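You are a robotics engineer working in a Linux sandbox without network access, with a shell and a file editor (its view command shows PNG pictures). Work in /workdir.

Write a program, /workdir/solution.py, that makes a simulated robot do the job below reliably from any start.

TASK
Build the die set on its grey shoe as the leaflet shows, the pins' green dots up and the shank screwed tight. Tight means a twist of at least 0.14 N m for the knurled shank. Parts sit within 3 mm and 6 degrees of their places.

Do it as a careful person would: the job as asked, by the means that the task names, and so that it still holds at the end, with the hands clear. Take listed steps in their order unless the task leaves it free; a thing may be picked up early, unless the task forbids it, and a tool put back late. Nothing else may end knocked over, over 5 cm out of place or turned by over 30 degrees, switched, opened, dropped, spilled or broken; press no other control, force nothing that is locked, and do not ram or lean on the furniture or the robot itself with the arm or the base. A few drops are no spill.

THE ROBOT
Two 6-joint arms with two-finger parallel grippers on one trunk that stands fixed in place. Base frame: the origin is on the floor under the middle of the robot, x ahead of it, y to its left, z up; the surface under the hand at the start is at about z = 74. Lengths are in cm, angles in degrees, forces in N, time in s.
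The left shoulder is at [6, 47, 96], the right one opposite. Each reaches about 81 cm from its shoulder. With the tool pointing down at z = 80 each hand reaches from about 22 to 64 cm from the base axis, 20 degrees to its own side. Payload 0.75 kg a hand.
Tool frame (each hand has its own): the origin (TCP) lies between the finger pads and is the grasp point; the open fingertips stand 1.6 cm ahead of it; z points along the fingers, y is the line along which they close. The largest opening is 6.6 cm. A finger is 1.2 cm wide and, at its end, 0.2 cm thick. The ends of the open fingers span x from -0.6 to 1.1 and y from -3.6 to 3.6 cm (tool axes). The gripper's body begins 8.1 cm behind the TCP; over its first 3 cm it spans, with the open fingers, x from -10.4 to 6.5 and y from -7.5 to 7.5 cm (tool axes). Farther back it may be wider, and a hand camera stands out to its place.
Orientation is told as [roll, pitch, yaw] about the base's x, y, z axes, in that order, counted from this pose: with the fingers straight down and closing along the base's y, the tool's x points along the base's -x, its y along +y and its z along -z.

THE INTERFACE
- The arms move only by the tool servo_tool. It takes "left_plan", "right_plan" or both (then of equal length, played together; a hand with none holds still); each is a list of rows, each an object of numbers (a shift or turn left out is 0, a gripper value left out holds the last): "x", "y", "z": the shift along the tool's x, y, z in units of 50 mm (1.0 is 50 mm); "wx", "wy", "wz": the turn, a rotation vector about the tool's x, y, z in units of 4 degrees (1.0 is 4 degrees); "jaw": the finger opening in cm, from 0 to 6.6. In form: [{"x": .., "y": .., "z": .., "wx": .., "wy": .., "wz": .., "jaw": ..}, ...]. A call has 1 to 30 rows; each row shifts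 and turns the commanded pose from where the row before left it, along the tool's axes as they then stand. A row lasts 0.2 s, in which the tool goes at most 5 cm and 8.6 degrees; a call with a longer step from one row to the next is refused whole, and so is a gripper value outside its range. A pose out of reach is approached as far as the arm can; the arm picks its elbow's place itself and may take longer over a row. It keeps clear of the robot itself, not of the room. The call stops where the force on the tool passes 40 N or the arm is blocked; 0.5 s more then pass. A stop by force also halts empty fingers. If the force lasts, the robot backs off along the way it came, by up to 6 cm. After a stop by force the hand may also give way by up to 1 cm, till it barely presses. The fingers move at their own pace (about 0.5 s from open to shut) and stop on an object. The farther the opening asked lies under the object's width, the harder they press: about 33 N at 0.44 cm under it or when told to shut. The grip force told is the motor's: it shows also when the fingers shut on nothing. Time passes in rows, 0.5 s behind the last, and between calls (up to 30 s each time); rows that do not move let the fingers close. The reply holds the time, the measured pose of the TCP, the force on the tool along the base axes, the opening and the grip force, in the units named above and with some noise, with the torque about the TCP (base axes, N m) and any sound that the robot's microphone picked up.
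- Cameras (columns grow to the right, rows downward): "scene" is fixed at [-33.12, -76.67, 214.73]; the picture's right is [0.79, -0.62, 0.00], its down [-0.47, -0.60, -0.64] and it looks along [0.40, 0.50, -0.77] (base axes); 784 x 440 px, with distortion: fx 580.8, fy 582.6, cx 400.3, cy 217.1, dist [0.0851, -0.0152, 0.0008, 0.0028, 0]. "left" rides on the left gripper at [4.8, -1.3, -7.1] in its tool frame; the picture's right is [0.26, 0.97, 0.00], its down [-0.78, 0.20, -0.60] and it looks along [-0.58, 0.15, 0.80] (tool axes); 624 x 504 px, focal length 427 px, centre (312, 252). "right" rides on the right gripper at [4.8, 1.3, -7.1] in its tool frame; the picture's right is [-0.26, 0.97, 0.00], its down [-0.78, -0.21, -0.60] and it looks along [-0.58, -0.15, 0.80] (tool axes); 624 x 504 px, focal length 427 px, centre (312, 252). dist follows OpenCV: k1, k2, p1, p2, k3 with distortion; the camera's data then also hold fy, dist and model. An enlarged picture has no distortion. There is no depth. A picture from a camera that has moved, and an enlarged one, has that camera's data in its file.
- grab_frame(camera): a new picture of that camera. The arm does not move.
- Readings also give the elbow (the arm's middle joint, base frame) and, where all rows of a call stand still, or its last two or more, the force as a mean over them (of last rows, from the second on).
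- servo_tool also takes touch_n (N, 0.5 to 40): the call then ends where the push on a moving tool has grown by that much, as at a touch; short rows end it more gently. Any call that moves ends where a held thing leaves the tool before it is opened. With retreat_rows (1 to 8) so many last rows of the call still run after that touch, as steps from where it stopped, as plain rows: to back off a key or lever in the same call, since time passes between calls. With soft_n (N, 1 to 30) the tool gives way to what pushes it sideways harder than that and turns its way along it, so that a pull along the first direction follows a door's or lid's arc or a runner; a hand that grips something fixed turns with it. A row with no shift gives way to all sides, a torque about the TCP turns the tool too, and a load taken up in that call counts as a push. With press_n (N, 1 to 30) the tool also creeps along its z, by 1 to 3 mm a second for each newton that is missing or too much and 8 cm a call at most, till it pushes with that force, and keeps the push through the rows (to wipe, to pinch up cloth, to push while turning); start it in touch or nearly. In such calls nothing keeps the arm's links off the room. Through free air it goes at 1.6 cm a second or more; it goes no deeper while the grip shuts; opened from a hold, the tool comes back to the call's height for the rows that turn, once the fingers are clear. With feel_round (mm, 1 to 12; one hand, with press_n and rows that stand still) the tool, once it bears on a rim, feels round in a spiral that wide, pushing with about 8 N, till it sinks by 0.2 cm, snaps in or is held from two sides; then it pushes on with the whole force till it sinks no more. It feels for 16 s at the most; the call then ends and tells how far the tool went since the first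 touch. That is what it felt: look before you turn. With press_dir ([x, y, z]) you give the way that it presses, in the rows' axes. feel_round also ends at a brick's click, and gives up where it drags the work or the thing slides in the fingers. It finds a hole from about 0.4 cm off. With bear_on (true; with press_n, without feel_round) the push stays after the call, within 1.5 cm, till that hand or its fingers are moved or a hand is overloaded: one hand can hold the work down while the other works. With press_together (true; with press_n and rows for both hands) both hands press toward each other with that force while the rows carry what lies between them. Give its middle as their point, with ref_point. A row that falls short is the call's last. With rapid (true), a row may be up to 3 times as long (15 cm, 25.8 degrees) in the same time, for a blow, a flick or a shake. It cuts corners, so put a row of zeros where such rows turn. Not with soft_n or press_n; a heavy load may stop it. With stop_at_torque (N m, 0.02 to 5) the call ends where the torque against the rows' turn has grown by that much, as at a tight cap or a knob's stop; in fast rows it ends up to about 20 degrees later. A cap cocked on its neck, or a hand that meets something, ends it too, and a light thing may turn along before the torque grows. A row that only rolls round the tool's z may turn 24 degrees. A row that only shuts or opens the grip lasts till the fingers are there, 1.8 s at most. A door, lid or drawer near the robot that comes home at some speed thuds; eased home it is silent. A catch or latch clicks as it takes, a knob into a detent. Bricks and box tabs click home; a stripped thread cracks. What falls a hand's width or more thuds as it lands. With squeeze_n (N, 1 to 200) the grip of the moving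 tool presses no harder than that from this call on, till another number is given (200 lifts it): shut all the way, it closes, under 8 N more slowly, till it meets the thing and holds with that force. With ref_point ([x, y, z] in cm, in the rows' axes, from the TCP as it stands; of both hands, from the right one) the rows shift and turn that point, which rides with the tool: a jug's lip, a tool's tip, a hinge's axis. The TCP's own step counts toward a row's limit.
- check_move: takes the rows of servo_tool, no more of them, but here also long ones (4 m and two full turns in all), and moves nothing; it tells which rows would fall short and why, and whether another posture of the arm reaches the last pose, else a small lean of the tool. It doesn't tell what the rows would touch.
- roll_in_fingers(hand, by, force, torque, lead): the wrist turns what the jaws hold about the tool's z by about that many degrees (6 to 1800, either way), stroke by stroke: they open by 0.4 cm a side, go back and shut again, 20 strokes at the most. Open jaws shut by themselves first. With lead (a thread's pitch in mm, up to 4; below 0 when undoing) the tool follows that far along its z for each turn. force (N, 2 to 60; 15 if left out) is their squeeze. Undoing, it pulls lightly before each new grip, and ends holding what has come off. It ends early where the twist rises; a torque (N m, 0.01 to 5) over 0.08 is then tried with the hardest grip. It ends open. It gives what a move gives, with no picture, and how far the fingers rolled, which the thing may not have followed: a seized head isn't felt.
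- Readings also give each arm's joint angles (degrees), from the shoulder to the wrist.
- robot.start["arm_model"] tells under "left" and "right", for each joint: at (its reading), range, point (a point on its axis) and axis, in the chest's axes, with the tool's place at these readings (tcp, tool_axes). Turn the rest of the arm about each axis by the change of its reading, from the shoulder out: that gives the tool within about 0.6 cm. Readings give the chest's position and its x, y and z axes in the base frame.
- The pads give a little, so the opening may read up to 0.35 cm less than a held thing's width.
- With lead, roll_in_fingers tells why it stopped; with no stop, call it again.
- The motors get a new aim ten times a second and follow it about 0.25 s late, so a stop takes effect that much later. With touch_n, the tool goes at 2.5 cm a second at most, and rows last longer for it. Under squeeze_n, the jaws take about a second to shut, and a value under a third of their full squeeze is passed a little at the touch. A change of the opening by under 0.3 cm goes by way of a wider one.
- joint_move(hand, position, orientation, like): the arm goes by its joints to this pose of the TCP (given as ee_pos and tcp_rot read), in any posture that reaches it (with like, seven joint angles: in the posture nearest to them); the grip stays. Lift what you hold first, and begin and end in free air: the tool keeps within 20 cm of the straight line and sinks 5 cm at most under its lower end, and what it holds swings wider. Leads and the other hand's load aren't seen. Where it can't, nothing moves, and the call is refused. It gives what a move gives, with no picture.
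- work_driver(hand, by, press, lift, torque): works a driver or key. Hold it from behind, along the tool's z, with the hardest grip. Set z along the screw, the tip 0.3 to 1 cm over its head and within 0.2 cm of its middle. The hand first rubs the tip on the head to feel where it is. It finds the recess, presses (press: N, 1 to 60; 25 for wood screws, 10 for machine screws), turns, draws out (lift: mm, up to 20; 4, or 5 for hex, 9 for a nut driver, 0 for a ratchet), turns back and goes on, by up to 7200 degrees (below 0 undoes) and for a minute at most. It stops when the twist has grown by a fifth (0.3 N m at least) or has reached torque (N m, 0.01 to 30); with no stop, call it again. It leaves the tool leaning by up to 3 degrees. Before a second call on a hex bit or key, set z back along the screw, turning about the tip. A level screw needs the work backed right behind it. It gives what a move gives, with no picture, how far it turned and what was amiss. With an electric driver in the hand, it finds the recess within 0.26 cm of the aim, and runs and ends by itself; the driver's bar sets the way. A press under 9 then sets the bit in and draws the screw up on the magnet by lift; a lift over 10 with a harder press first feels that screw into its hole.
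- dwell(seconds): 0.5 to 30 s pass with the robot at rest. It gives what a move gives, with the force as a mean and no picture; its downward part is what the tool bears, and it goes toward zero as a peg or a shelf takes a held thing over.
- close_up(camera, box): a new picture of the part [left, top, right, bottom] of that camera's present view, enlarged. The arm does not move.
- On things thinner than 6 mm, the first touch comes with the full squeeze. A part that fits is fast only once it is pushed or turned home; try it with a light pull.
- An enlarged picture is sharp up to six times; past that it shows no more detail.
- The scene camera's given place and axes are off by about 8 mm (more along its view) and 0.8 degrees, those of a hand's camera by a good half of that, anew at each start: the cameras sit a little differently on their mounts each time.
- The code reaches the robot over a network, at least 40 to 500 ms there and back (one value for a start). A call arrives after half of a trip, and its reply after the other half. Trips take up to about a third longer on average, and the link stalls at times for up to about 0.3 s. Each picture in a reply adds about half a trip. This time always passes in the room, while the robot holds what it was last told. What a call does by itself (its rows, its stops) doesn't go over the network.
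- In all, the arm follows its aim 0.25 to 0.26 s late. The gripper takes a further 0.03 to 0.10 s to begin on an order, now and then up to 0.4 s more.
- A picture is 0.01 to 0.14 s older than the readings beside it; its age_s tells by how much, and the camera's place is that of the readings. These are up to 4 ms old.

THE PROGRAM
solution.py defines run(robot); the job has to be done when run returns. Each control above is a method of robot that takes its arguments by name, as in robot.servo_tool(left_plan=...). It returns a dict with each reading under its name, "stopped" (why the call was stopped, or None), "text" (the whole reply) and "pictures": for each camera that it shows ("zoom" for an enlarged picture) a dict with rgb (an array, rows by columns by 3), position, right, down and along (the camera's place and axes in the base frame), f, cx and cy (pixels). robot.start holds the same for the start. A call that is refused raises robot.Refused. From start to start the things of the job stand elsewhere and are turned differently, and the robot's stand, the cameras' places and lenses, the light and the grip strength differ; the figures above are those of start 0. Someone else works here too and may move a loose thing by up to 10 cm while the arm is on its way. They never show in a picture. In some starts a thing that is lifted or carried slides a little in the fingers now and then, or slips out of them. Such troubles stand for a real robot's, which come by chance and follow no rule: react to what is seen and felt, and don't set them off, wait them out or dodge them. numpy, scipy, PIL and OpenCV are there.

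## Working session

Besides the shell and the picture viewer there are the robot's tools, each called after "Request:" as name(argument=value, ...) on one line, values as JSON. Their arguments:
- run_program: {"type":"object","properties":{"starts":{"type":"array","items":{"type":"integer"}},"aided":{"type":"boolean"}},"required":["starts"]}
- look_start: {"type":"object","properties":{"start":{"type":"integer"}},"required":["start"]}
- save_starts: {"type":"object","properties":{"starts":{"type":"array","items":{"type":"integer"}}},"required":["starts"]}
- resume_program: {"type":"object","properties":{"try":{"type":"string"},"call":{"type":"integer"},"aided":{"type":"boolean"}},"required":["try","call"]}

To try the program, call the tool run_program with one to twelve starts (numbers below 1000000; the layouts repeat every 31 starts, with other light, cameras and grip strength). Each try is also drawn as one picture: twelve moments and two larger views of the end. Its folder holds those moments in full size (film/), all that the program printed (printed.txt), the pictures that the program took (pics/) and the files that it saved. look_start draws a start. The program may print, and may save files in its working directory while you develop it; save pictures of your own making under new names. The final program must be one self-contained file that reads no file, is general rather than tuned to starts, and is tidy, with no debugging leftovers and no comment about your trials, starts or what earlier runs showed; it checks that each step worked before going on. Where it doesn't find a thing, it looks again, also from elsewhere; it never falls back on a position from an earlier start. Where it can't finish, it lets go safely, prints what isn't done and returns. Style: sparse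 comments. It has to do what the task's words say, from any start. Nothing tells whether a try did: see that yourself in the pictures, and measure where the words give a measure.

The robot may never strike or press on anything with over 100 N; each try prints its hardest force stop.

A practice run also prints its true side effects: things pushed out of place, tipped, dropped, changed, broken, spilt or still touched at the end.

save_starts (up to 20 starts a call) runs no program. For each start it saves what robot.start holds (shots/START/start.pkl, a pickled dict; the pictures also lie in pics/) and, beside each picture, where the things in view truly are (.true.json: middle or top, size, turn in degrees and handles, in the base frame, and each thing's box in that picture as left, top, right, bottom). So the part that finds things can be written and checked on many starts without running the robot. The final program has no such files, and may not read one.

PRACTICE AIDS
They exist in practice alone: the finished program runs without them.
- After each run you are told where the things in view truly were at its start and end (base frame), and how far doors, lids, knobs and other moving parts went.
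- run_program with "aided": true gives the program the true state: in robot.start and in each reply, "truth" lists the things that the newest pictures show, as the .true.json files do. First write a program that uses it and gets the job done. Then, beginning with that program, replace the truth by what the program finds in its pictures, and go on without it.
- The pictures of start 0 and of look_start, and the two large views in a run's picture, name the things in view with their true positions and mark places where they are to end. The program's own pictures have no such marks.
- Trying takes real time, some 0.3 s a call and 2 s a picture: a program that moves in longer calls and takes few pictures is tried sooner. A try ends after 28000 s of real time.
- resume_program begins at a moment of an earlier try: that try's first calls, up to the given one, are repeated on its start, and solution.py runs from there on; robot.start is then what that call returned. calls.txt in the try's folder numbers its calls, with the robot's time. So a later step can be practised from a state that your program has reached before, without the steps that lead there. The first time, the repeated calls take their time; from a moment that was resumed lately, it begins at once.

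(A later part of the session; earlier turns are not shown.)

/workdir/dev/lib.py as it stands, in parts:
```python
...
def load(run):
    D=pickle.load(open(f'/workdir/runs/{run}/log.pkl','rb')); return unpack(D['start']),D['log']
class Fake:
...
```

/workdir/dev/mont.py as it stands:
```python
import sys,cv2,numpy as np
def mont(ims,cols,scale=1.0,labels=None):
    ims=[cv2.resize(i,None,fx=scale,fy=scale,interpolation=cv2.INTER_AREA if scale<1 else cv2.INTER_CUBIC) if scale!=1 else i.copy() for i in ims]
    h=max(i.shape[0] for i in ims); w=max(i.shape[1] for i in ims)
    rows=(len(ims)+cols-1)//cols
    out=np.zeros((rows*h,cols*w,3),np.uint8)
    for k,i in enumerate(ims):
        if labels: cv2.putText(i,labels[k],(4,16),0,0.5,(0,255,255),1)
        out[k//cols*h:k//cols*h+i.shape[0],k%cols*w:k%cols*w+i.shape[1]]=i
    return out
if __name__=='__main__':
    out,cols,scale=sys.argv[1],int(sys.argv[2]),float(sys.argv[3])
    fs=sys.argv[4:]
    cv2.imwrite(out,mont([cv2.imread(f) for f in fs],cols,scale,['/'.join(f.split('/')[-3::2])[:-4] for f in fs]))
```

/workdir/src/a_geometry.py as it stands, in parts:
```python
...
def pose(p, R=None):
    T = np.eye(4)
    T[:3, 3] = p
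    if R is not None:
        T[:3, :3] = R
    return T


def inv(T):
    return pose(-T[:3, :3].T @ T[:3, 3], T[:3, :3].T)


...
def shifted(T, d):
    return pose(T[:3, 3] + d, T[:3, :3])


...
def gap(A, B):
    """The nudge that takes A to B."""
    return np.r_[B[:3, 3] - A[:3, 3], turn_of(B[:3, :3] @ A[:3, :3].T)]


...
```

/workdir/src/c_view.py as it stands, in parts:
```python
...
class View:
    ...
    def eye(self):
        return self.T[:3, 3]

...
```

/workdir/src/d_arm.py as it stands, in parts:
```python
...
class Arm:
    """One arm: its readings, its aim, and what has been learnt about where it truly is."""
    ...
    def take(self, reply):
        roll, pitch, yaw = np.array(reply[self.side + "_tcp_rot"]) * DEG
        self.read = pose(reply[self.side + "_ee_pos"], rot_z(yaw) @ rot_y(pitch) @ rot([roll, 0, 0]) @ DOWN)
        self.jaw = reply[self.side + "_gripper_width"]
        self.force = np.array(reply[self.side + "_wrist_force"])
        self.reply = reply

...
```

```bash
cd /workdir; ls dev; cat dev/s; ls runs/030_start178; cat runs/030_start178/dbg.txt | cut -c1-200 | head -230
```

```text
band.py
bodyfit.py
build.py
d
ed.py
errm.py
exq.py
fing.py
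fits.py
fr.py
fr2.py
fr3.py
fr4.py
harness.py
held.py
jl.py
k0.py
lib.py
meet.py
mnt.py
mont.py
oc.py
ov.py
over.py
plan_all.py
plan_drop.py
posefit.py
poses.pkl
rd.py
reach.py
replay8.py
resume.txt
s
shapefit.py
shots.py
slides.py
standfit.py
standfit2.py
sv.py
t1.py
t2.py
t3.py
t_disc.py
t_ex.py
t_front.py
t_held.py
t_held2.py
t_ident.py
t_slide.py
tx.py
x_drop.py
x_probe.py
x_restore.py
x_resume.py
x_screw.py
x_screw2.py
x_stand.py
x_step.py
x_survey.py
x_try.py
yaws.py
#!/bin/bash
# s NNN [all]: notable lines of a batch
for r in /workdir/runs/$1_*; do echo "## $(basename $r) $(tail -1 $r/dbg.txt | cut -c1-90)"; /workdir/dev/d $r | grep -E "TROUBLE|strained|STOPPED|SLID|home [1-9]|CRASH|DROP${2:+|$2}" | grep -v "torque grew" | sed -E 's/([0-9]\.[0-9]{2})[0-9]+/\1/g' | cut -c1-130 | head -${3:-14}; done
calls.txt
ck
dbg.txt
film
film.png
log.pkl
o
pics
printed.txt
solution.py
[22] PIC right 3.8s shoe:0.89/0.86 holder:0.87/0.96 | absent []
[22] PIC right 1.2s holder:0.96/1.00 shoe:0.86/0.93 | absent []
[22] PIC right 1.3s plate:0.91/0.59 | absent []
[22] PIC right 0.5s plate:0.88/0.86 holder:0.95/0.99 | absent []
[22] PIC left 0.4s shoe:0.77/0.90 | absent []
[22] PIC left 0.4s shoe:0.74/0.70 | absent []
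[22] PIC left 0.1s  | absent []
[22] PIC left 0.1s  | absent []
[22] PIC right 3.5s shoe:0.92/0.86 holder:0.89/0.96 bush:0.88/0.91 shank:0.86/0.87 pin:0.76/0.94 pin:0.69/0.86 post:0.92/0.84 button:0.90/0.80 | absent []
[22] PIC right 2.9s holder:0.98/1.00 shoe:0.85/0.93 shank:0.87/0.89 pin:0.70/0.89 pin:0.61/0.62 post:0.91/0.86 button:0.88/0.87 plate:0.79/0.86 | absent []
[22] PIC right 2.6s plate:0.93/0.60 pin:0.74/0.99 pin:0.52/0.73 | absent []
[22] PIC right 2.9s plate:0.89/0.80 holder:0.95/0.99 shank:0.85/0.87 pin:0.73/0.89 pin:0.72/0.94 post:0.94/0.82 | absent []
[22] PIC left 2.4s shoe:0.92/0.90 spring:0.91/0.94 bush:0.63/0.87 pin:0.74/0.96 | absent []
[22] PIC left 2.6s shoe:0.79/0.73 spring:0.90/0.98 bush:0.66/0.81 bush:0.82/0.86 pin:0.71/0.95 | absent []
[22] PIC left 2.5s spring:0.85/0.99 spring:0.89/0.99 bush:0.68/0.81 | absent []
[22] PIC left 1.7s spring:0.89/0.99 spring:0.89/0.99 bush:0.83/0.88 | absent []
[22] PIC left 1.4s spring:0.91/0.99 spring:0.89/0.99 bush:0.82/0.86 | absent []
[22] PIC left 1.4s spring:0.87/0.99 spring:0.90/0.99 bush:0.68/0.82 | absent []
[22] PIC left 1.7s shoe:0.79/0.70 spring:0.89/0.98 bush:0.67/0.79 bush:0.83/0.87 pin:0.71/0.95 | absent []
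[22] PIC left 1.4s shoe:0.92/0.90 spring:0.90/0.90 bush:0.62/0.84 pin:0.79/0.96 | absent []
[22] PIC right 1.2s plate:0.88/0.85 holder:0.95/0.99 shank:0.83/0.88 pin:0.75/0.89 pin:0.72/0.94 post:0.92/0.85 | absent []
[22] PIC right 1.3s plate:0.93/0.63 pin:0.74/0.99 pin:0.52/0.75 | absent []
[22] PIC right 2.7s holder:0.98/1.00 shoe:0.85/0.93 shank:0.89/0.88 pin:0.69/0.91 pin:0.64/0.64 post:0.92/0.88 button:0.88/0.87 plate:0.78/0.83 | absent []
[22] PIC right 1.4s shoe:0.90/0.86 holder:0.90/0.96 spring:0.93/0.97 bush:0.86/0.89 shank:0.85/0.88 pin:0.76/0.94 pin:0.67/0.84 post:0.92/0.66 button:0.90/0.80 | absent []
[24] PIC right 1.1s plate:0.93/0.69 | absent []
[26] PIC right 0.6s shoe:0.94/0.99 spring:0.91/0.93 shank:0.84/0.82 pin:0.64/0.86 | absent []
[29] PIC left 1.0s shoe:0.75/0.90 spring:0.87/1.00 spring:0.89/0.99 | absent []
[31] PIC left 0.6s spring:0.90/0.95 | absent []
[34] PIC right 0.8s holder:0.93/0.95 plate:0.86/0.80 bush:0.81/0.92 shank:0.86/0.88 pin:0.72/0.91 post:0.92/0.85 button:0.79/0.96 shoe:0.89/0.75 | absent []
[36] PIC right 1.1s shoe:0.91/0.89 bush:0.86/0.84 punch:0.74/0.90 pin:0.68/0.85 button:0.95/0.76 holder:0.87/0.94 | absent []
[36] ===== button left 4  0.0 [28.03 -8.81] 0 -> [46.97  9.71 75.6 ] 0 8
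[40] PIC left 0.9s holder:0.78/0.92 plate:0.73/0.86 shank:0.90/1.00 pin:0.75/0.92 post:0.93/0.94 button:0.87/0.89 | absent []
[42] PIC left 0.5s holder:0.67/0.97 plate:0.76/0.80 pin:0.71/0.92 post:0.92/0.96 button:0.72/0.92 | absent []
[52]  slide? -0.17 5.15
[52]  SLID button [ 0.1  -0.2   0.13  0.82  0.42  0.  ] 0.78
[52]  strained 0.1 [('holder', 0.57, 0.43)]
[52] PIC left 0.4s holder:0.59/0.99 plate:0.74/0.86 pin:0.74/0.94 button:0.56/0.93 | absent []
[54] PIC left 0.4s shoe:0.83/0.92 pin:0.82/0.94 button:0.62/0.88 | absent []
[58] PIC left 0.2s shoe:0.81/0.92 pin:0.81/0.95 button:0.47/0.93 | absent []
[64]  entry [0.04 0.13 1.23] [ 0.39 -0.46] -1.3
[65]   sink 0 None [0.01 0.08 0.94] [ 0.53 -0.32] 4.4
[66]   sink 1.5 None [0.04 0.11 0.89] [ 0.46 -0.39] 8.9
[67]   sink 3 None [0.04 0.12 0.88] [ 0.46 -0.53] 10.2
[70] PIC left 0.6s shoe:0.80/0.93 pin:0.82/0.99 button:0.50/0.92 | absent []
[72]  entry [0.06 0.08 1.28] [0.12 0.06] -1.6
[73]   sink 0 None [-0.   -0.03  0.91] [0.33 0.27] 4.0
[74]   sink 1.5 None [ 0.12 -0.07  0.79] [0.19 0.13] 6.8
[75]   sink 3 None [ 0.16 -0.07  0.76] [0.12 0.06] 8.9
[78] PIC left 0.4s shoe:0.82/0.95 pin:0.83/0.99 button:0.46/0.90 | absent []
[84]  entry [0.19 0.14 1.38] [-0.05  0.15] -1.8
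[85]   sink 0 None [0.13 0.   0.84] [0.3  0.51] 2.7
[86]   sink 1.5 None [ 0.2  -0.1   0.42] [0.37 0.72] 3.2
[87]   sink 0 0.0 [ 0.2  -0.03  0.13] [-0.05  0.01] -2.6
[88]   sink 2.0 None [ 0.2  -0.03  0.13] [-0.12 -0.06] 6.5
[89] PIC left 0.5s pin:0.83/0.97 button:0.64/0.96 shoe:0.94/0.97 | absent []
[89]  home 2 0.11384399692285285 0.9866477302518718 6.5 ([46.8, 10.5, 76.6], [75.6, 77.7], 1, -57.0)
[93] PIC left 0.5s shoe:0.94/1.00 pin:0.80/0.97 button:0.86/0.91 | absent []
[93]  sits True [-0.03 -0.02  0.01] 1.0 1.22 ([46.8, 10.5, 76.6], [75.6, 77.6], 0, -57.0)
[93] ===== post right 0  0.0 [ 29.3  -20.74] 0 -> [31. -2. 74.] 0 1
[96] PIC right 0.8s holder:0.94/1.00 shank:0.83/0.91 pin:0.72/0.89 pin:0.82/0.97 post:0.96/0.93 shoe:0.91/0.95 plate:0.90/0.73 | absent []
[99] PIC right 0.3s holder:0.76/1.00 shank:0.83/0.93 pin:0.83/0.92 post:0.96/0.98 | absent []
[109] PIC right 0.2s holder:0.91/0.99 shank:0.84/0.89 post:0.69/0.96 | absent []
[111] PIC right 0.2s shoe:0.89/0.93 bush:0.90/0.91 pin:0.73/0.93 post:0.74/0.96 | absent []
[113] PIC right 0.6s bush:0.84/0.89 pin:0.57/0.78 post:0.79/0.97 shoe:0.91/0.93 | absent []
[114]   sink 0 0.0 [ 0.16 -0.19  0.44] [-0.09 -0.15] 2.2
[115]   sink 0 0.0 [ 0.25 -0.09  0.18] [-0.45 -0.15] 5.9
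[116]   sink 0 0.0 [ 0.28 -0.04  0.18] [-0.5  -0.24] 6.8
[117]   sink 2.5 0.0 [ 0.28 -0.04  0.17] [-0.39 -0.07] 7.4
[118]   sink 2.0 None [ 0.27 -0.04  0.17] [-0.39 -0.07] 8.3
[119] PIC right 0.5s bush:0.81/0.89 pin:0.57/0.75 post:0.78/0.97 shoe:0.98/0.88 | absent []
[119]  home 0 0.18341893723649605 0.4683874519908198 8.3 ([31.3, -1.3, 75.6], [74.0, 77.3], 1, -71.0)
[123] PIC right 0.4s shoe:0.91/0.94 bush:0.85/0.90 pin:0.72/0.91 post:0.92/0.98 button:0.62/0.78 | absent []
[123] ===== post left 0  0.0 [31.51 -2.06] 0 -> [42.16  9.77 75.38] 0 1
[126] PIC left 0.6s plate:0.76/0.84 bush:0.90/0.73 pin:0.78/0.98 post:0.87/0.96 shoe:0.89/0.97 holder:0.83/0.99 | absent []
[129] PIC left 0.3s bush:0.89/0.73 pin:0.78/0.95 post:0.89/0.99 | absent []
[137] PIC left 0.6s bush:0.89/0.72 pin:0.82/0.96 post:0.74/0.95 plate:0.94/0.98 shoe:0.81/1.00 holder:0.82/0.99 | absent []
[139] PIC left 0.2s shoe:0.89/0.91 bush:0.87/0.82 post:0.73/0.95 | absent []
[142] PIC left 0.1s shoe:0.90/0.99 post:0.62/0.93 | absent []
[144]  entry [0.14 0.07 1.43] [0.16 0.13] -0.7
[145]   sink 0 None [0.17 0.02 1.05] [0.16 0.13] 2.9
[146]   sink 1.5 None [ 0.22 -0.07  0.65] [0.16 0.13] 3.2
[147]   sink 0 0.0 [ 0.22 -0.06  0.21] [-0.34 -0.21] 0.7
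[148]   sink 0 0.0 [ 0.23 -0.03  0.1 ] [-0.42 -0.26] 5.5
[149]   sink 2.0 None [ 0.23 -0.03  0.09] [-0.42 -0.26] 8.3
[150] PIC left 0.2s shoe:0.92/1.00 post:0.63/0.93 | absent []
[150]  home 0 0.16397268997546632 0.14435838557648453 8.3 ([42.0, 10.5, 77.1], [75.4, 78.7], 1, -61.0)
[154] PIC left 0.3s shoe:0.90/0.98 bush:0.91/0.64 pin:0.85/1.00 post:0.89/0.85 button:0.71/0.92 | absent []
[154]  sits True [-0.06 -0.    0.08] 0.2 1.18 ([42.0, 10.5, 77.1], [75.4, 78.7], 0, -61.0)
[154] ===== pin left 32  0.0 [59.07  1.45] 0 -> [51. 24. 74.] 0 22
[156] PIC left 0.1s pin:0.91/0.99 | absent []
[159] PIC left 0.3s pin:0.72/0.87 | absent []
[169] PIC left 0.1s pin:0.75/0.97 | absent []
[170] STOPPED stopped in row 3 (left hand): the force on the tool passed its limit at 40 N (the readings are from after the stop); the commanded pose is now the measured one
[172] PIC left 0.4s spring:0.94/0.98 pin:0.86/1.00 | absent []
[175] PIC left 0.2s spring:0.94/0.98 pin:0.73/0.91 shoe:0.92/1.00 | absent []
[176]   sink 0 0.0 [ 0.08 -0.05  0.07] [ 0.11 -0.32] 6.0
[177]   sink 2.0 None [ 0.14 -0.1   0.08] [-0.03 -0.03] 4.7
[178] PIC left 0.1s spring:0.95/0.98 pin:0.63/0.94 | absent []
[178]  home 0 0.08637830312274275 0.2237733252718024 4.7 ([50.9, 24.9, 77.6], [74.0, 81.2], 1, 144.0)
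[182] PIC left 0.2s spring:0.94/0.98 pin:0.90/0.98 | absent []
[182] ===== pin left 8  0.0 [37.41 -6.12] 0 -> [46.86  4.06 74.48] 0 12
[184] PIC left 0.7s plate:0.78/0.87 shank:0.87/0.86 pin:0.70/0.93 holder:0.91/1.00 shoe:0.83/0.95 | absent []
[186] PIC left 0.5s plate:0.82/0.90 shank:0.90/0.97 pin:0.66/0.92 shoe:0.88/1.00 holder:0.92/0.98 | absent []
[192] PIC left 0.2s plate:0.82/0.86 shank:0.88/0.97 pin:0.71/0.98 | absent []
[194] PIC left 0.2s shank:0.86/0.94 pin:0.64/0.94 shoe:0.80/1.00 | absent []
[198] PIC left 0.5s shank:0.96/0.97 pin:0.63/0.98 button:0.96/0.41 shoe:0.84/1.00 | absent []
[204]  entry [0.1  0.04 2.3 ] [-0.   0.1] -1.1
[205]   sink 0 None [0.14 0.06 2.07] [-0.16 -0.02] 4.8
[206]   sink 1.5 None [0.14 0.05 2.06] [-0.16 -0.02] 7.6
[207]   sink 3 None [0.17 0.02 2.02] [-0.11 -0.1 ] 12.8
[210] PIC left 0.2s shank:0.96/0.96 pin:0.54/0.94 button:0.96/0.66 shoe:0.89/1.00 | absent []
[222]  entry [0.03 0.08 2.47] [0.39 0.07] -3.9
[223]   sink 0 None [0.03 0.03 2.04] [0.41 0.2 ] 3.3
[224]   sink 1.5 None [0.04 0.03 2.03] [0.47 0.12] 10.5
[225]   sink 3 None [0.04 0.04 2.03] [0.39 0.07] 12.7
[228] PIC left 0.5s shank:0.97/0.97 pin:0.57/0.94 button:0.97/0.96 shoe:0.80/1.00 | absent []
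[233]  entry [0.07 0.02 2.13] [0.06 0.27] -3.6
[234]   sink 0 None [0.14 0.08 2.1 ] [-0.18  0.1 ] 2.7
[235]   sink 1.5 None [0.14 0.08 2.09] [-0.18  0.1 ] 7.7
[236]   sink 3 None [0.16 0.09 2.09] [ 0.07 -0.08] 10.6
[239] PIC left 0.2s shank:0.96/0.97 pin:0.63/0.96 button:0.97/0.90 shoe:0.81/1.00 | absent []
[244]  entry [0.07 0.14 2.4 ] [ 0.04 -0.13] -2.6
[245]   sink 0 None [0.06 0.14 2.07] [ 0.04 -0.13] 4.2
[246]   sink 1.5 None [0.07 0.15 2.06] [ 0.04 -0.13] 12.7
[247]   sink 3 None [0.06 0.14 2.06] [ 0.04 -0.13] 12.4
[250] PIC left 0.2s shank:0.96/0.95 pin:0.56/0.96 button:0.96/0.89 shoe:0.87/1.00 | absent []
[255]  entry [0.05 0.04 2.36] [ 0.15 -0.12] -2.4
[256]   sink 0 None [ 0.14 -0.11  1.76] [0.2  0.16] -0.6
[257]   sink 0 0.0 [ 0.17 -0.08  1.33] [ 0.02 -0.09] -1.7
[258]   sink 0 0.0 [ 0.15 -0.12  0.5 ] [0.18 0.02] 1.1
[259]   sink 0 0.0 [ 0.18 -0.1   0.08] [0.05 0.05] 3.1
[260]   sink 2.0 None [ 0.19 -0.08  0.07] [ 0.02 -0.09] 8.5
[261] PIC left 0.3s pin:0.75/1.00 button:0.86/0.96 | absent []
[261]  home 4 0.07505930727602106 0.23205114343276614 8.5 ([46.8, 4.9, 78.1], [74.5, 81.7], 0, -106.0)
[265] PIC left 0.2s shoe:0.76/1.00 pin:0.67/0.97 button:0.97/0.75 | absent []
[265]  sits True [-0.07 -0.08 -0.  ] 0.1 1.34 ([46.8, 4.9, 78.1], [74.5, 81.7], 0, -107.0)
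[265] ===== pin left 0  0.0 [51.47 23.83] 0 -> [47.   15.21 74.49] 0 1
[267] PIC left 0.5s spring:0.90/0.99 pin:0.60/0.88 shoe:0.83/0.94 | absent []
[270] PIC left 0.4s spring:0.89/0.98 pin:0.64/0.94 shoe:0.82/0.89 | absent []
[275] PIC left 0.4s spring:0.89/0.99 pin:0.71/0.99 shoe:0.77/0.96 | absent []
[277] PIC left 0.2s shoe:0.78/0.91 pin:0.70/0.98 post:0.94/0.82 button:0.87/0.98 | absent []
[280] PIC left 0.2s pin:0.62/0.93 post:0.86/0.93 | absent []
[285]  entry [0.03 0.1  2.28] [-0.03 -0.08] -2.9
[286]   sink 0 None [0.03 0.13 2.02] [ 0.11 -0.07] 0.4
[287]   sink 1.5 None [0.05 0.15 2.01] [ 0.18 -0.  ] 6.4
[288]   sink 3 None [0.05 0.15 2.  ] [ 0.18 -0.  ] 10.4
[291] PIC left 0.3s shoe:0.57/0.95 pin:0.63/0.95 post:0.89/0.96 | absent []
[294]  entry [0.03 0.09 2.34] [ 0.24 -0.02] -2.9
[295]   sink 0 None [-0.11  0.04  2.01] [0.66 0.12] 3.6
[296]   sink 1.5 None [-0.12  0.03  2.01] [0.73 0.33] 6.4
[297]   sink 3 None [-0.12  0.02  2.  ] [0.73 0.33] 9.9
[301] PIC left 0.2s shoe:0.54/0.94 pin:0.54/0.93 post:0.93/0.94 | absent []
[306]  entry [0.17 0.19 2.45] [ 0.23 -0.17] -2.9
[307]   sink 0 None [0.09 0.   2.03] [0.64 0.4 ] 5.5
[308]   sink 1.5 None [0.09 0.   2.02] [0.64 0.4 ] 10.4
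[309]   sink 3 None [ 0.11 -0.02  2.01] [0.64 0.4 ] 12.8
[312] PIC left 0.2s pin:0.66/0.95 post:0.90/0.98 | absent []
[319]  entry [-0.04  0.18  2.21] [ 0.28 -0.41] -1.5
[320]   sink 0 None [-0.07  0.14  2.05] [ 0.49 -0.33] 7.4
[321]   sink 1.5 None [-0.06  0.15  2.04] [ 0.49 -0.33] 11.4
[322]   sink 3 None [-0.06  0.15  2.04] [ 0.49 -0.33] 15.1
[326] PIC left 0.3s shoe:0.51/0.95 pin:0.58/0.94 post:0.89/0.96 | absent []
[327]  entry [0.1  0.   2.27] [ 0.11 -0.03] 0.1
[328]   sink 0 None [ 0.04 -0.07  2.03] [0.25 0.11] 3.0
[329]   sink 1.5 None [ 0.05 -0.06  2.02] [0.25 0.11] 12.4
[330]   sink 3 None [ 0.05 -0.06  2.01] [0.25 0.11] 12.4
[333] PIC left 0.6s pin:0.68/0.89 post:0.89/0.96 | absent []
[340]  entry [0.11 0.22 2.27] [ 0.22 -0.04] -2.7
[341]   sink 0 None [0.1  0.18 2.03] [0.29 0.03] 4.2
[342]   sink 1.5 None [0.11 0.18 2.03] [0.29 0.03] 7.3
[343]   sink 3 None [0.08 0.15 2.02] [0.36 0.1 ] 10.6
[346] PIC left 0.3s pin:0.64/0.92 post:0.90/0.98 | absent []
[350]  entry [-0.05  0.09  2.33] [0.42 0.18] -3.6
[351]   sink 0 None [-0.15 -0.03  2.05] [0.7  0.47] 2.9
[352]   sink 1.5 None [-0.15 -0.03  2.05] [0.7  0.47] 8.0
[353]   sink 3 None [-0.15 -0.03  2.04] [0.7  0.47] 11.0
[356] PIC left 0.3s pin:0.59/0.91 post:0.91/0.96 | absent []
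[363]  entry [0.15 0.16 2.48] [0.12 0.1 ] -3.0
[364]   sink 0 None [-0.02  0.07  2.04] [0.54 0.38] 5.4
[365]   sink 1.5 None [-0.02  0.08  2.04] [0.54 0.38] 10.2
[366]   sink 3 None [-0.01  0.09  2.04] [0.54 0.38] 12.4
[367] TROUBLE the pin does not go in
[369] PIC left 0.5s spring:0.92/1.00 pin:0.74/0.99 shoe:0.90/0.82 | absent []
[372] PIC left 0.2s spring:0.89/0.96 pin:0.69/0.94 | absent []
[373]   sink 0 0.0 [0.19 0.09 0.26] [-0.3  -0.06] 1.8
[374]   sink 0 0.0 [0.07 0.07 0.04] [-0.11 -0.31] 3.1
[375]   sink 2.0 None [0.13 0.03 0.02] [-0.21 -0.12] 8.3
[376] PIC left 0.4s pin:0.74/0.97 | absent []
[376]  home 0 0.026443546633132087 0.19223104412128272 8.3 ([46.9, 23.0, 77.6], [74.0, 81.2], 0, 144.0)
[380] PIC left 0.2s spring:0.93/0.99 pin:0.61/0.90 shoe:0.85/0.95 | absent []
[380] ===== pin left 0  0.0 [47.22 22.15] 0 -> [46.95 15.22 74.49] 0 0
[382] PIC left 0.3s spring:0.91/0.99 pin:0.58/0.91 button:0.93/0.84 shoe:0.78/0.89 | absent []
[384] PIC left 0.2s spring:0.92/0.99 pin:0.60/0.94 shoe:0.85/0.87 | absent []
[389] PIC left 0.6s spring:0.93/0.98 pin:0.65/0.92 shoe:0.88/0.87 | absent []
[391] PIC left 0.5s shoe:0.83/0.94 pin:0.71/0.97 post:0.91/0.84 button:0.85/0.93 | absent []
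[394] PIC left 0.7s pin:0.60/0.93 post:0.94/0.95 | absent []
[404]  entry [0.06 0.13 2.48] [0.23 0.03] -4.2
[405]   sink 0 None [-0.11  0.03  2.02] [0.79 0.46] 3.6
[406]   sink 1.5 None [-0.1   0.04  2.02] [0.86 0.53] 7.8
[407]   sink 3 None [-0.09  0.02  2.01] [0.93 0.74] 11.9
[410] PIC left 0.4s shoe:0.52/0.97 pin:0.59/0.90 post:0.95/0.87 | absent []
[416]  entry [-0.02  0.06  2.13] [ 0.04 -0.11] -3.4
[417]   sink 0 None [-0.09  0.09  2.07] [ 0.32 -0.1 ] 3.0
[418]   sink 1.5 None [-0.09  0.09  2.06] [0.46 0.04] 8.1
[419]   sink 3 None [-0.06  0.1   2.07] [0.53 0.11] 9.4
[423] PIC left 0.2s shoe:0.53/0.94 pin:0.56/0.92 post:0.94/0.95 | absent []
[428]  entry [0.12 0.1  2.34] [0.27 0.1 ] -2.7
[429]   sink 0 None [0.14 0.12 2.09] [0.2  0.03] 5.8
[430]   sink 1.5 None [0.14 0.13 2.07] [0.2  0.03] 14.0
[431]   sink 3 None [0.15 0.11 2.06] [ 0.13 -0.04] 15.2
[434] PIC left 0.3s pin:0.61/0.89 post:0.89/0.96 | absent []
[437]  entry [0.02 0.23 2.42] [-0.   -0.06] -1.7
[438]   sink 0 None [-0.05  0.08  2.06] [0.28 0.22] 5.8
[439]   sink 1.5 None [-0.05  0.08  2.05] [0.28 0.22] 9.5
[440]   sink 3 None [-0.05  0.08  2.05] [0.28 0.22] 12.7
[443] PIC left 0.2s pin:0.68/0.92 post:0.88/0.94 | absent []
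[446]  entry [0.1  0.07 2.4 ] [0.23 0.16] -3.1
[447]   sink 0 None [ 0.06 -0.    2.04] [0.3  0.37] 4.6
[448]   sink 1.5 None [ 0.06 -0.    2.04] [0.44 0.52] 10.2
[449]   sink 3 None [0.08 0.02 2.03] [0.44 0.38] 12.7
[452] PIC left 0.2s shoe:0.60/0.92 pin:0.60/0.88 post:0.89/0.95 | absent []
[453]  entry [0.17 0.18 2.43] [0.14 0.03] 1.5
[454]   sink 0 None [0.18 0.18 2.07] [0.14 0.03] 3.1
[455]   sink 1.5 None [0.19 0.19 2.06] [0.14 0.03] 10.0
[456]   sink 3 None [0.21 0.2  2.06] [ 0.07 -0.04] 13.2
[459] PIC left 0.3s shoe:0.65/0.97 pin:0.58/0.89 post:0.94/0.93 | absent []
[462]  entry [0.   0.1  2.42] [ 0.05 -0.17] -1.8
[463]   sink 0 None [-0.06 -0.01  2.08] [0.33 0.12] 5.6
[464]   sink 1.5 None [-0.06 -0.01  2.08] [0.4  0.19] 9.7
[465]   sink 3 None [-0.06 -0.01  2.07] [0.47 0.26] 12.9
```

```bash
cd /workdir; cat dev/build.py; cat dev/harness.py 2>/dev/null | head -150; cat dev/lib.py; cat dev/ov.py; cat dev/oc.py
```

```text
"""build.py [experiment]: src -> solution.py; with a name, adds the dev harness and dev/<name>.py; without, drops dbg lines"""
import glob,sys,re
src='\n\n\n'.join(open(f).read().strip('\n') for f in sorted(glob.glob('/workdir/src/*.py')))+'\n'
if len(sys.argv)>1:
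    src+='\n\n'+open('/workdir/dev/harness.py').read()
    for n in sys.argv[1:]:
        if n!='dev': src+='\n\n'+open(f'/workdir/dev/{n}.py').read()
else:
    src=re.sub(r'(?m)^ *dbg\(.*\n','',src); assert 'dbg' not in src and 'tru(' not in src
open('/workdir/solution.py','w').write(src); compile(src,'s','exec'); print(len(src.splitlines()),'lines')
import pickle, time, os, traceback
np.set_printoptions(precision=2, suppress=True, linewidth=200)
KIND={'passed pin':'pin','die spring':'spring','guide bush':'bush','die button':'button','stop post':'post','top plate':'plate','round punch':'punch','knurled shank':'shank','punch holder':'holder','die shoe':'shoe'}
LOG=[]; _dbg=open('dbg.txt','w')
NOTE={}
def dbg(*a,**k):
    NOTE.update(k)
    if a: print(f'[{len(LOG)}]',*a,file=_dbg,flush=True)
def _pack(r):
    r=dict(r)
    if r.get('pictures'): r['pictures']={k:{**p,'rgb':cv2.imencode('.png',p['rgb'])[1]} for k,p in r['pictures'].items()}
    return r
class Rec:
    def __init__(s,robot): s._r=robot; s.start=robot.start; s.Refused=robot.Refused; s.truth=robot.start.get('truth')
    def __getattr__(s,name):
        def f(**k):
            r=getattr(s._r,name)(**k); LOG.append((name,k,_pack(r)))
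            if r.get('pictures'): s.truth=r.get('truth')
            if r.get('stopped'): dbg('STOPPED',r['stopped'])
            return r
        return f
def draw(view,bodies,k=1.5):
    im=cv2.resize(np.clip(view.rgb,0,255).astype(np.uint8)[...,::-1],None,fx=k,fy=k,interpolation=cv2.INTER_CUBIC)
    im=(255*(im/255.)**.75).astype(np.uint8)
    for b in bodies:
        if view.depth(b.middle)<2: continue
        X,_=view.outline(b,bodies)
        for u in view.project(apply(b.T,X)): cv2.circle(im,tuple(int(x) for x in np.rint(((u+.5)*k-.5)*8)),7,(0,0,255),-1,cv2.LINE_AA,3)
    cv2.putText(im,str(len(LOG)),(5,28),0,1,(0,255,255),2)
    return im
_update=Map.update
def _u(s,view,*a,**k):
    t=time.time(); f=_update(s,view,*a,**k); os.makedirs('o',exist_ok=True)
    cv2.imwrite(f'o/{len(LOG):04d}.jpg',draw(view,s.bodies),[1,85])
    dbg('PIC',view.arm.side,f'{time.time()-t:.1f}s',' '.join(f"{b.kind}:{b.score:.2f}/{b.fit:.2f}" for b in f),'| absent',[(b.kind,round(b.score,2)) for b in NOTE['absent']])
    VIEWS[len(LOG)]=(view.arm.side,view.T,view.mount,view.jaw,view.tint,[(b.kind,b.T) for b in s.bodies],s.leaflet.T)
    return f
Map.update=_u; VIEWS={}
try: main=run
except NameError: pass
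def run(robot):
    try: main(Rec(robot))
    except Exception: dbg('CRASH',traceback.format_exc()); print('CRASH',traceback.format_exc()[-300:])
    finally: pickle.dump(dict(start=_pack(robot.start),log=LOG,views=VIEWS),open('log.pkl','wb'))
def tru(job,body):
    c=[t for t in job.robot.truth or [] if KIND.get(t['name'])==body.kind]
    if not c: return 'not in truth'
    t=min(c,key=lambda t:norm(np.array(t['centre'])-body.middle)); return t['centre'],t['foot_top_z'],t['tilt'],t['yaw']
class _P(pickle.Pickler):
    def persistent_id(s,o):
        if isinstance(o,Rec): return ('robot',0)
        if isinstance(o,View): return ('none',0)
        if isinstance(o,Shape): return ('shape',[k for k in SHAPES if SHAPES[k] is o][0])
        if isinstance(o,type) and globals().get(o.__name__) is o: return ('class',o.__name__)
def _ck(f):
    def g(job,*a,**k):
        os.makedirs('ck',exist_ok=True)
        with open(f'ck/{len(LOG)}.pkl','wb') as h: _P(h).dump(job.__dict__)
        return f(job,*a,**k)
    return g
Job.empty_hands=_ck(Job.empty_hands); Job.tighten=_ck(Job.tighten)
import glob,pickle,sys,os,json,time
sys.path.insert(0,'/workdir/dev')
for _f in sorted(glob.glob('/workdir/src/*.py')): exec(compile(open(_f).read(),_f,'exec'))
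from mont import mont
np.set_printoptions(precision=3,suppress=True,linewidth=170)
KIND={'passed pin':'pin','die spring':'spring','guide bush':'bush','die button':'button','stop post':'post','top plate':'plate','round punch':'punch','knurled shank':'shank','punch holder':'holder','die shoe':'shoe'}
def true_things(s):
    out=[]
    for ss in (s%31,s%31+31):
      for c in ('scene','left','right'):
        try: T=json.load(open(f'/workdir/shots/{ss}/pics/000_{c}.true.json'))['things']
        except: continue
        for t in T:
            if not any(o['name']==t['name'] and norm(np.array(o['centre'])-t['centre'])<1 for o in out): out.append(t)
    return out
def true_bodies(s):
    return [Body(KIND[t['name']],pose([*t['centre'][:2],t['foot_top_z'][0]],rot_z(t['yaw']*DEG))) for t in true_things(s) if t['name'] in KIND]
def nominal_mount(h):
    s=1 if h=='left' else -1
    u,_,v=np.linalg.svd(np.array([[.2559*s,.9667,0],[-.7758,.2054*s,-.5966],[-.5767,.1527*s,.8026]]).T)
    return pose([4.81,-1.26*s,-7.09],u@v)
def draw(view,bodies,k=2,others=None,img=None):
    im=cv2.resize(np.clip(view.rgb if img is None else img,0,255).astype(np.uint8)[...,::-1],None,fx=k,fy=k,interpolation=cv2.INTER_CUBIC)
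    im=(255*(im/255.)**.75).astype(np.uint8)
    for b in bodies:
        X,_=view.outline(b,bodies if others is None else others)
        for u in view.project(apply(b.T,X)): cv2.circle(im,tuple(int(x) for x in np.rint(((u+.5)*k-.5)*8)),5,(0,0,255),-1,cv2.LINE_AA,3)
    return im
def unpack(r):
    if r.get('pictures'): r={**r,'pictures':{k:{**p,'rgb':cv2.imdecode(p['rgb'],1)} for k,p in r['pictures'].items()}}
    return r
def load(run):
    D=pickle.load(open(f'/workdir/runs/{run}/log.pkl','rb')); return unpack(D['start']),D['log']
class Fake:
    def __init__(s,start): s.start=start
NOTE={}
def dbg(*a,**k):
    NOTE.update(k)
    if a: print(*a)

def checkpoint(run,call):
    class U(pickle.Unpickler):
        def persistent_load(s,p): return {'robot':lambda:None,'none':lambda:None,'shape':lambda:SHAPES[p[1]],'class':lambda:globals()[p[1]]}[p[0]]()
    job=Job.__new__(Job); job.__dict__.update(U(open(f'/workdir/runs/{run}/ck/{call}.pkl','rb')).load()); return job
"""ov.py run cols scale calls..."""
from lib import *
cv2.imwrite('v/a.png',mont([cv2.imread(f'runs/{sys.argv[1]}/o/{int(i):04d}.jpg') for i in sys.argv[4:]],int(sys.argv[2]),float(sys.argv[3])))
"""oc.py run cols x0 y0 x1 y1 calls...: crops of overlays"""
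from lib import *
a=list(map(int,sys.argv[2:])); ims=[]
for i in a[5:]:
    im=cv2.imread(f'runs/{sys.argv[1]}/o/{i:04d}.jpg')[a[2]:a[4],a[1]:a[3]].copy(); cv2.putText(im,str(i),(5,22),0,.7,(0,255,255),2); ims.append(im)
cv2.imwrite('v/a.png',mont(ims,a[0],float(os.environ.get('S',1))))
```

```bash
cd /workdir; python3 dev/ov.py 030_start178 2 0.95 142 150 198 280
```

```text
(no output)
```

View /workdir/v/a.png

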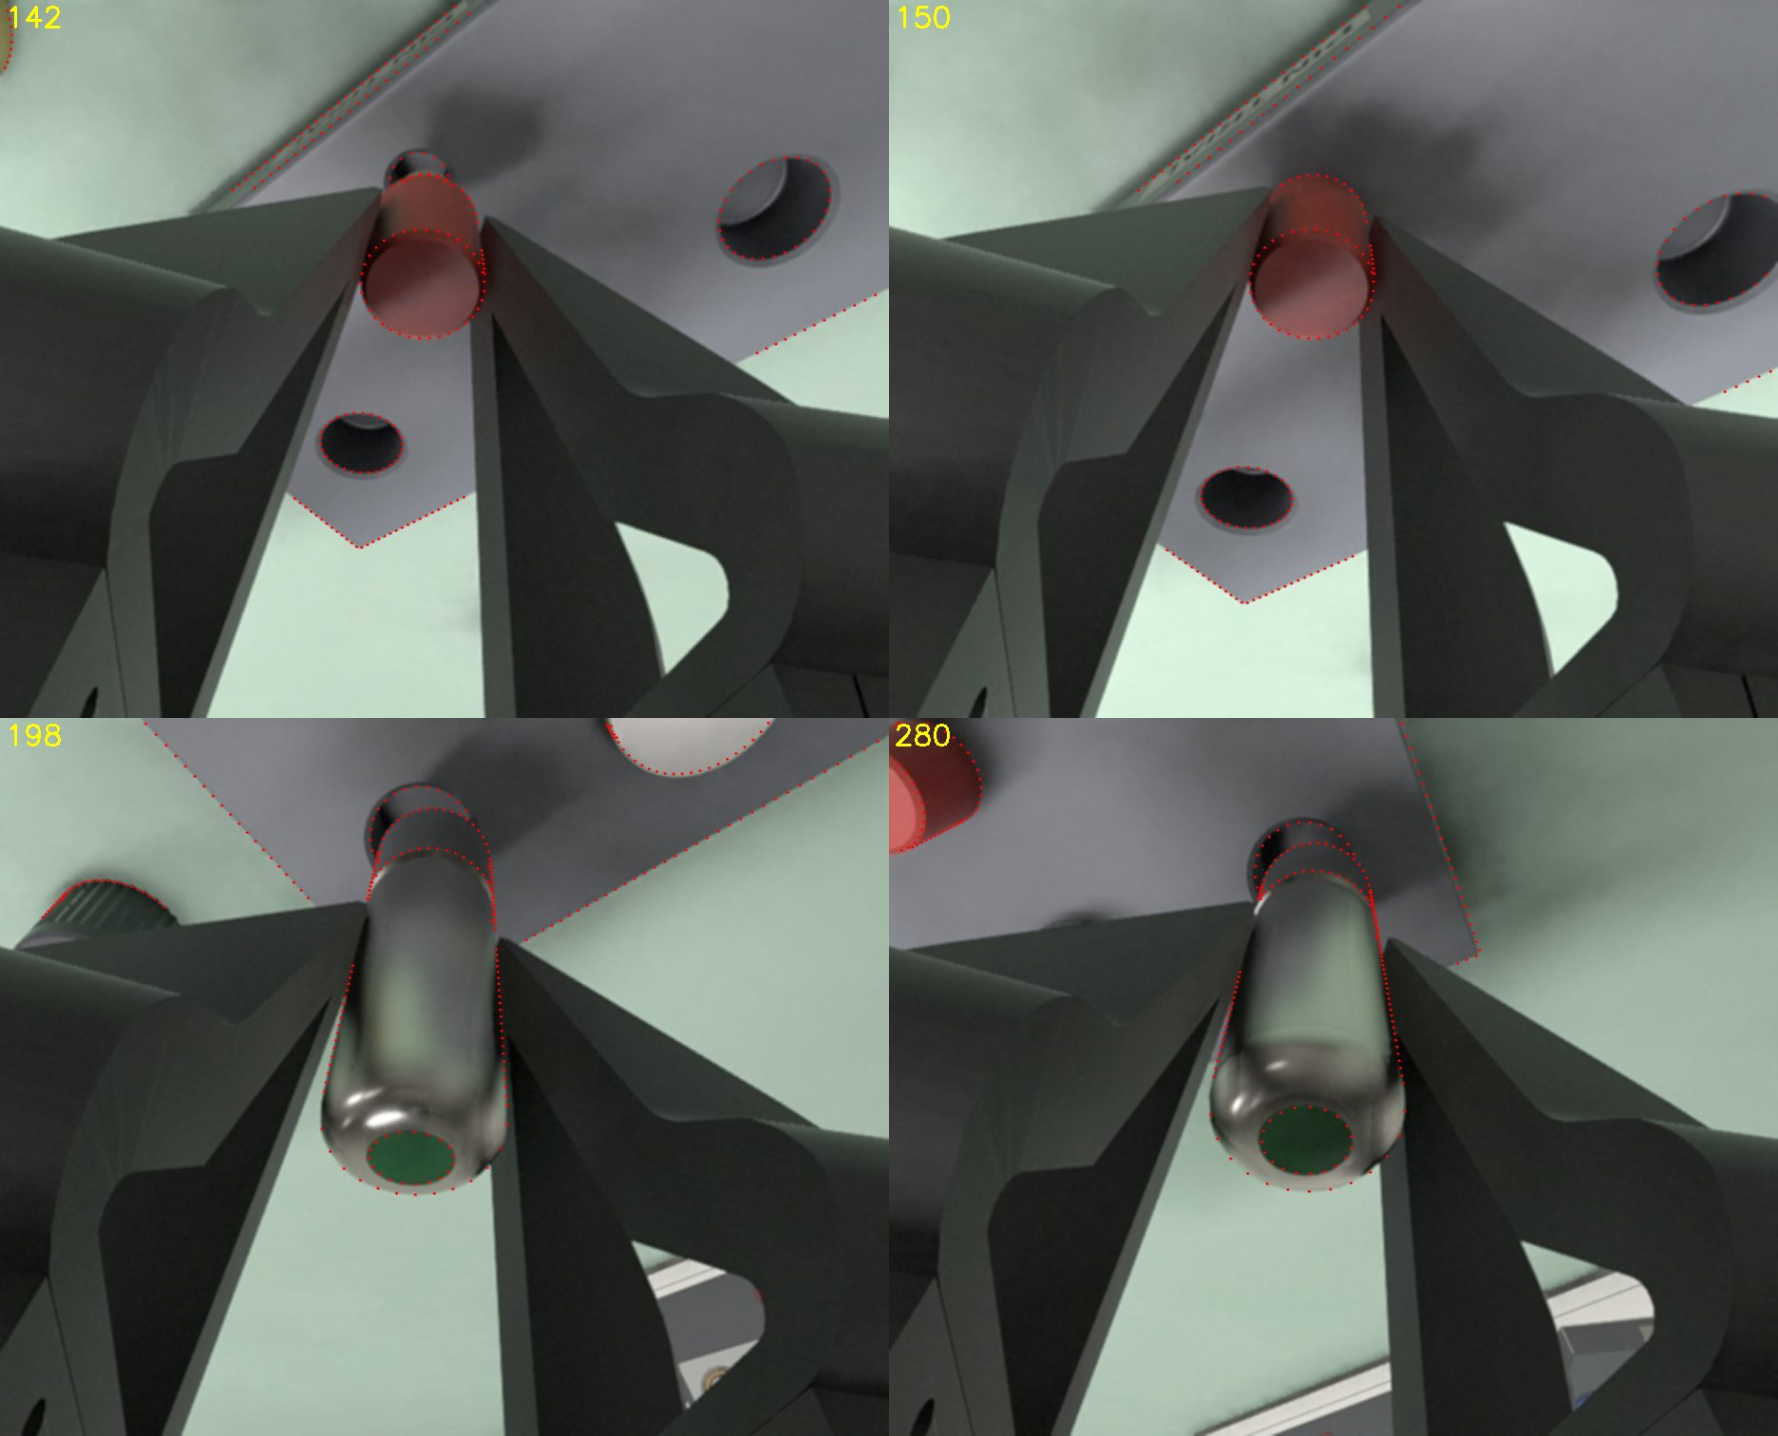

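```bash
cd /workdir; cat > dev/told.py <<'E'
"""told.py runglob: camera's told pose against the readings"""
from lib import *
for r in sorted(glob.glob('runs/'+sys.argv[1])):
    try: start,log=load(os.path.basename(r))
    except Exception as e: continue
    out=[]
    for side in ('left','right'):
        arm=Arm(Fake(start),side); A=[];B=[];res=[];ang=[]
        for name,k,rep in log:
            if side+'_ee_pos' in rep: arm.take(rep)
            if name=='grab_frame' and k['camera']==side:
                p=rep['pictures'][side]
                u,_,v=np.linalg.svd(np.array([p['right'],p['down'],p['along']],float).T); told=pose(p['position'],u@v)
                d=gap(arm.read,shifted(told@inv(arm.nominal),-arm.bias)); res.append(d)
                A.append(np.c_[arm.read[:3,:3],np.eye(3)]); B.append(told[:3,3]-arm.read[:3,3])
        if len(A)<3: continue
        res=np.array(res); x=np.linalg.lstsq(np.vstack(A),np.concatenate(B),rcond=None)[0]
        print(os.path.basename(r),side[0],'bias',arm.bias.round(2),'med',(np.median(res,0)*[1,1,1,57,57,57]).round(2),'fit',x.round(2),'rms',round(float(np.std(np.vstack(A)@x-np.concatenate(B))),3))
E
python3 dev/told.py '030*'; python3 dev/told.py '029*'
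```

```text
030_start177 l bias [-0.07 -0.06  0.11] med [ 0.01 -0.   -0.01 -0.02 -0.04  0.05] fit [ 4.81 -1.27 -7.11 -0.07 -0.05  0.08] rms 0.023
030_start177 r bias [ 0.05  0.05 -0.06] med [-0.01 -0.03 -0.05  0.01  0.05  0.01] fit [ 4.81  1.26 -7.18  0.03  0.02 -0.19] rms 0.028
030_start178 l bias [-0.27 -0.15 -0.1 ] med [ 0.03  0.22  0.02 -0.01 -0.    0.04] fit [ 5.05 -1.34 -6.91 -0.05 -0.07  0.09] rms 0.022
030_start178 r bias [ 0.04  0.01 -0.1 ] med [-0.02  0.02 -0.   -0.02 -0.01  0.02] fit [ 4.81  1.27 -7.08  0.04  0.03 -0.09] rms 0.016
030_start180 l bias [0.01 0.05 0.06] med [-0.04 -0.    0.02 -0.04 -0.04 -0.01] fit [ 4.81 -1.28 -7.11 -0.02  0.06  0.06] rms 0.019
030_start180 r bias [-0.01 -0.01 -0.07] med [ 0.    0.   -0.01  0.02  0.05  0.02] fit [ 4.81  1.28 -7.13 -0.   -0.03 -0.12] rms 0.017
030_start182 l bias [-0.01 -0.07  0.06] med [-0.01 -0.02  0.03 -0.01  0.02  0.04] fit [ 4.8  -1.27 -7.1  -0.01 -0.08  0.08] rms 0.024
030_start182 r bias [ 0.05  0.03 -0.08] med [-0.03  0.02 -0.01  0.04 -0.07  0.03] fit [ 4.8   1.26 -7.17  0.02  0.03 -0.17] rms 0.019
030_start183 l bias [ 0.06 -0.05  0.05] med [ 0.   -0.    0.03 -0.07 -0.07 -0.02] fit [ 4.81 -1.27 -7.09  0.06 -0.03  0.08] rms 0.019
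030_start183 r bias [-0.03  0.04 -0.07] med [ 0.01 -0.01 -0.01 -0.05 -0.    0.02] fit [ 4.8   1.26 -7.07 -0.02  0.03 -0.05] rms 0.025
030_start184 l bias [-0.03  0.05  0.07] med [-0.02  0.01  0.02  0.08  0.02  0.04] fit [ 4.8  -1.28 -7.1  -0.04  0.07  0.09] rms 0.017
030_start184 r bias [ 0.   -0.01 -0.09] med [ 0.   -0.02 -0.   -0.04 -0.03 -0.03] fit [ 4.81  1.28 -7.03  0.02 -0.04 -0.04] rms 0.015
030_start185 l bias [-0.03  0.06  0.08] med [-0.01 -0.01  0.02 -0.08  0.    0.04] fit [ 4.8  -1.27 -7.11 -0.05  0.07  0.08] rms 0.02
030_start185 r bias [ 0.01 -0.02 -0.12] med [-0.01 -0.01  0.02  0.02  0.08 -0.05] fit [ 4.81  1.28 -7.09  0.02 -0.05 -0.1 ] rms 0.014
029_start155 l bias [0.06 0.01 0.08] med [ 0.    0.03  0.01  0.03 -0.04 -0.03] fit [ 4.8  -1.28 -7.1   0.07  0.05  0.08] rms 0.019
029_start155 r bias [-0.02  0.02 -0.08] med [-0.02 -0.01 -0.    0.   -0.04  0.01] fit [ 4.81  1.27 -7.09 -0.05 -0.   -0.09] rms 0.017
029_start157 l bias [ 0.07 -0.06  0.08] med [-0.03  0.01 -0.   -0.1  -0.01  0.01] fit [ 4.8  -1.28 -7.1   0.05 -0.03  0.07] rms 0.023
029_start157 r bias [ 0.    0.04 -0.07] med [-0.03  0.01  0.   -0.03  0.05  0.06] fit [ 4.81  1.27 -7.08 -0.01  0.04 -0.06] rms 0.02
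029_start160 l bias [ 0.08 -0.05  0.09] med [-0.03  0.01 -0.02  0.04 -0.   -0.02] fit [ 4.8  -1.27 -7.1   0.06 -0.03  0.07] rms 0.017
029_start160 r bias [-0.01  0.07 -0.06] med [-0.   -0.02 -0.01  0.02 -0.02  0.  ] fit [ 4.81  1.3  -7.06 -0.    0.01 -0.05] rms 0.014
029_start161 l bias [-0.19 -0.05  0.04] med [ 0.01  0.1  -0.01 -0.1  -0.02 -0.04] fit [ 4.92 -1.31 -7.   -0.09  0.03  0.12] rms 0.019
029_start161 r bias [ 0.01 -0.03 -0.09] med [ 0.01 -0.   -0.02 -0.06  0.13  0.01] fit [ 4.8   1.26 -7.09  0.03 -0.03 -0.11] rms 0.015
029_start168 l bias [ 0.1  -0.05  0.09] med [-0.03  0.01  0.    0.01 -0.08 -0.02] fit [ 4.8  -1.28 -7.09  0.07 -0.03  0.09] rms 0.022
029_start168 r bias [-0.03  0.07 -0.09] med [-0.   -0.02 -0.01 -0.08 -0.01  0.04] fit [ 4.81  1.26 -7.12 -0.03  0.05 -0.11] rms 0.021
029_start175 l bias [-0.06 -0.01  0.12] med [-0.01 -0.01 -0.03  0.01 -0.06  0.02] fit [ 4.81 -1.27 -7.11 -0.07 -0.01  0.07] rms 0.02
029_start175 r bias [ 0.05  0.01 -0.11] med [-0.   -0.01  0.01 -0.06  0.04  0.03] fit [ 4.82  1.28 -7.07  0.06 -0.01 -0.08] rms 0.021
029_start176 l bias [ 0.04 -0.07  0.08] med [0.   0.   0.02 0.04 0.05 0.04] fit [ 4.81 -1.28 -7.12  0.05 -0.07  0.07] rms 0.021
029_start176 r bias [ 0.01  0.06 -0.11] med [-0.02 -0.    0.01  0.    0.01  0.04] fit [ 4.81  1.29 -7.06  0.02  0.05 -0.06] rms 0.024
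```

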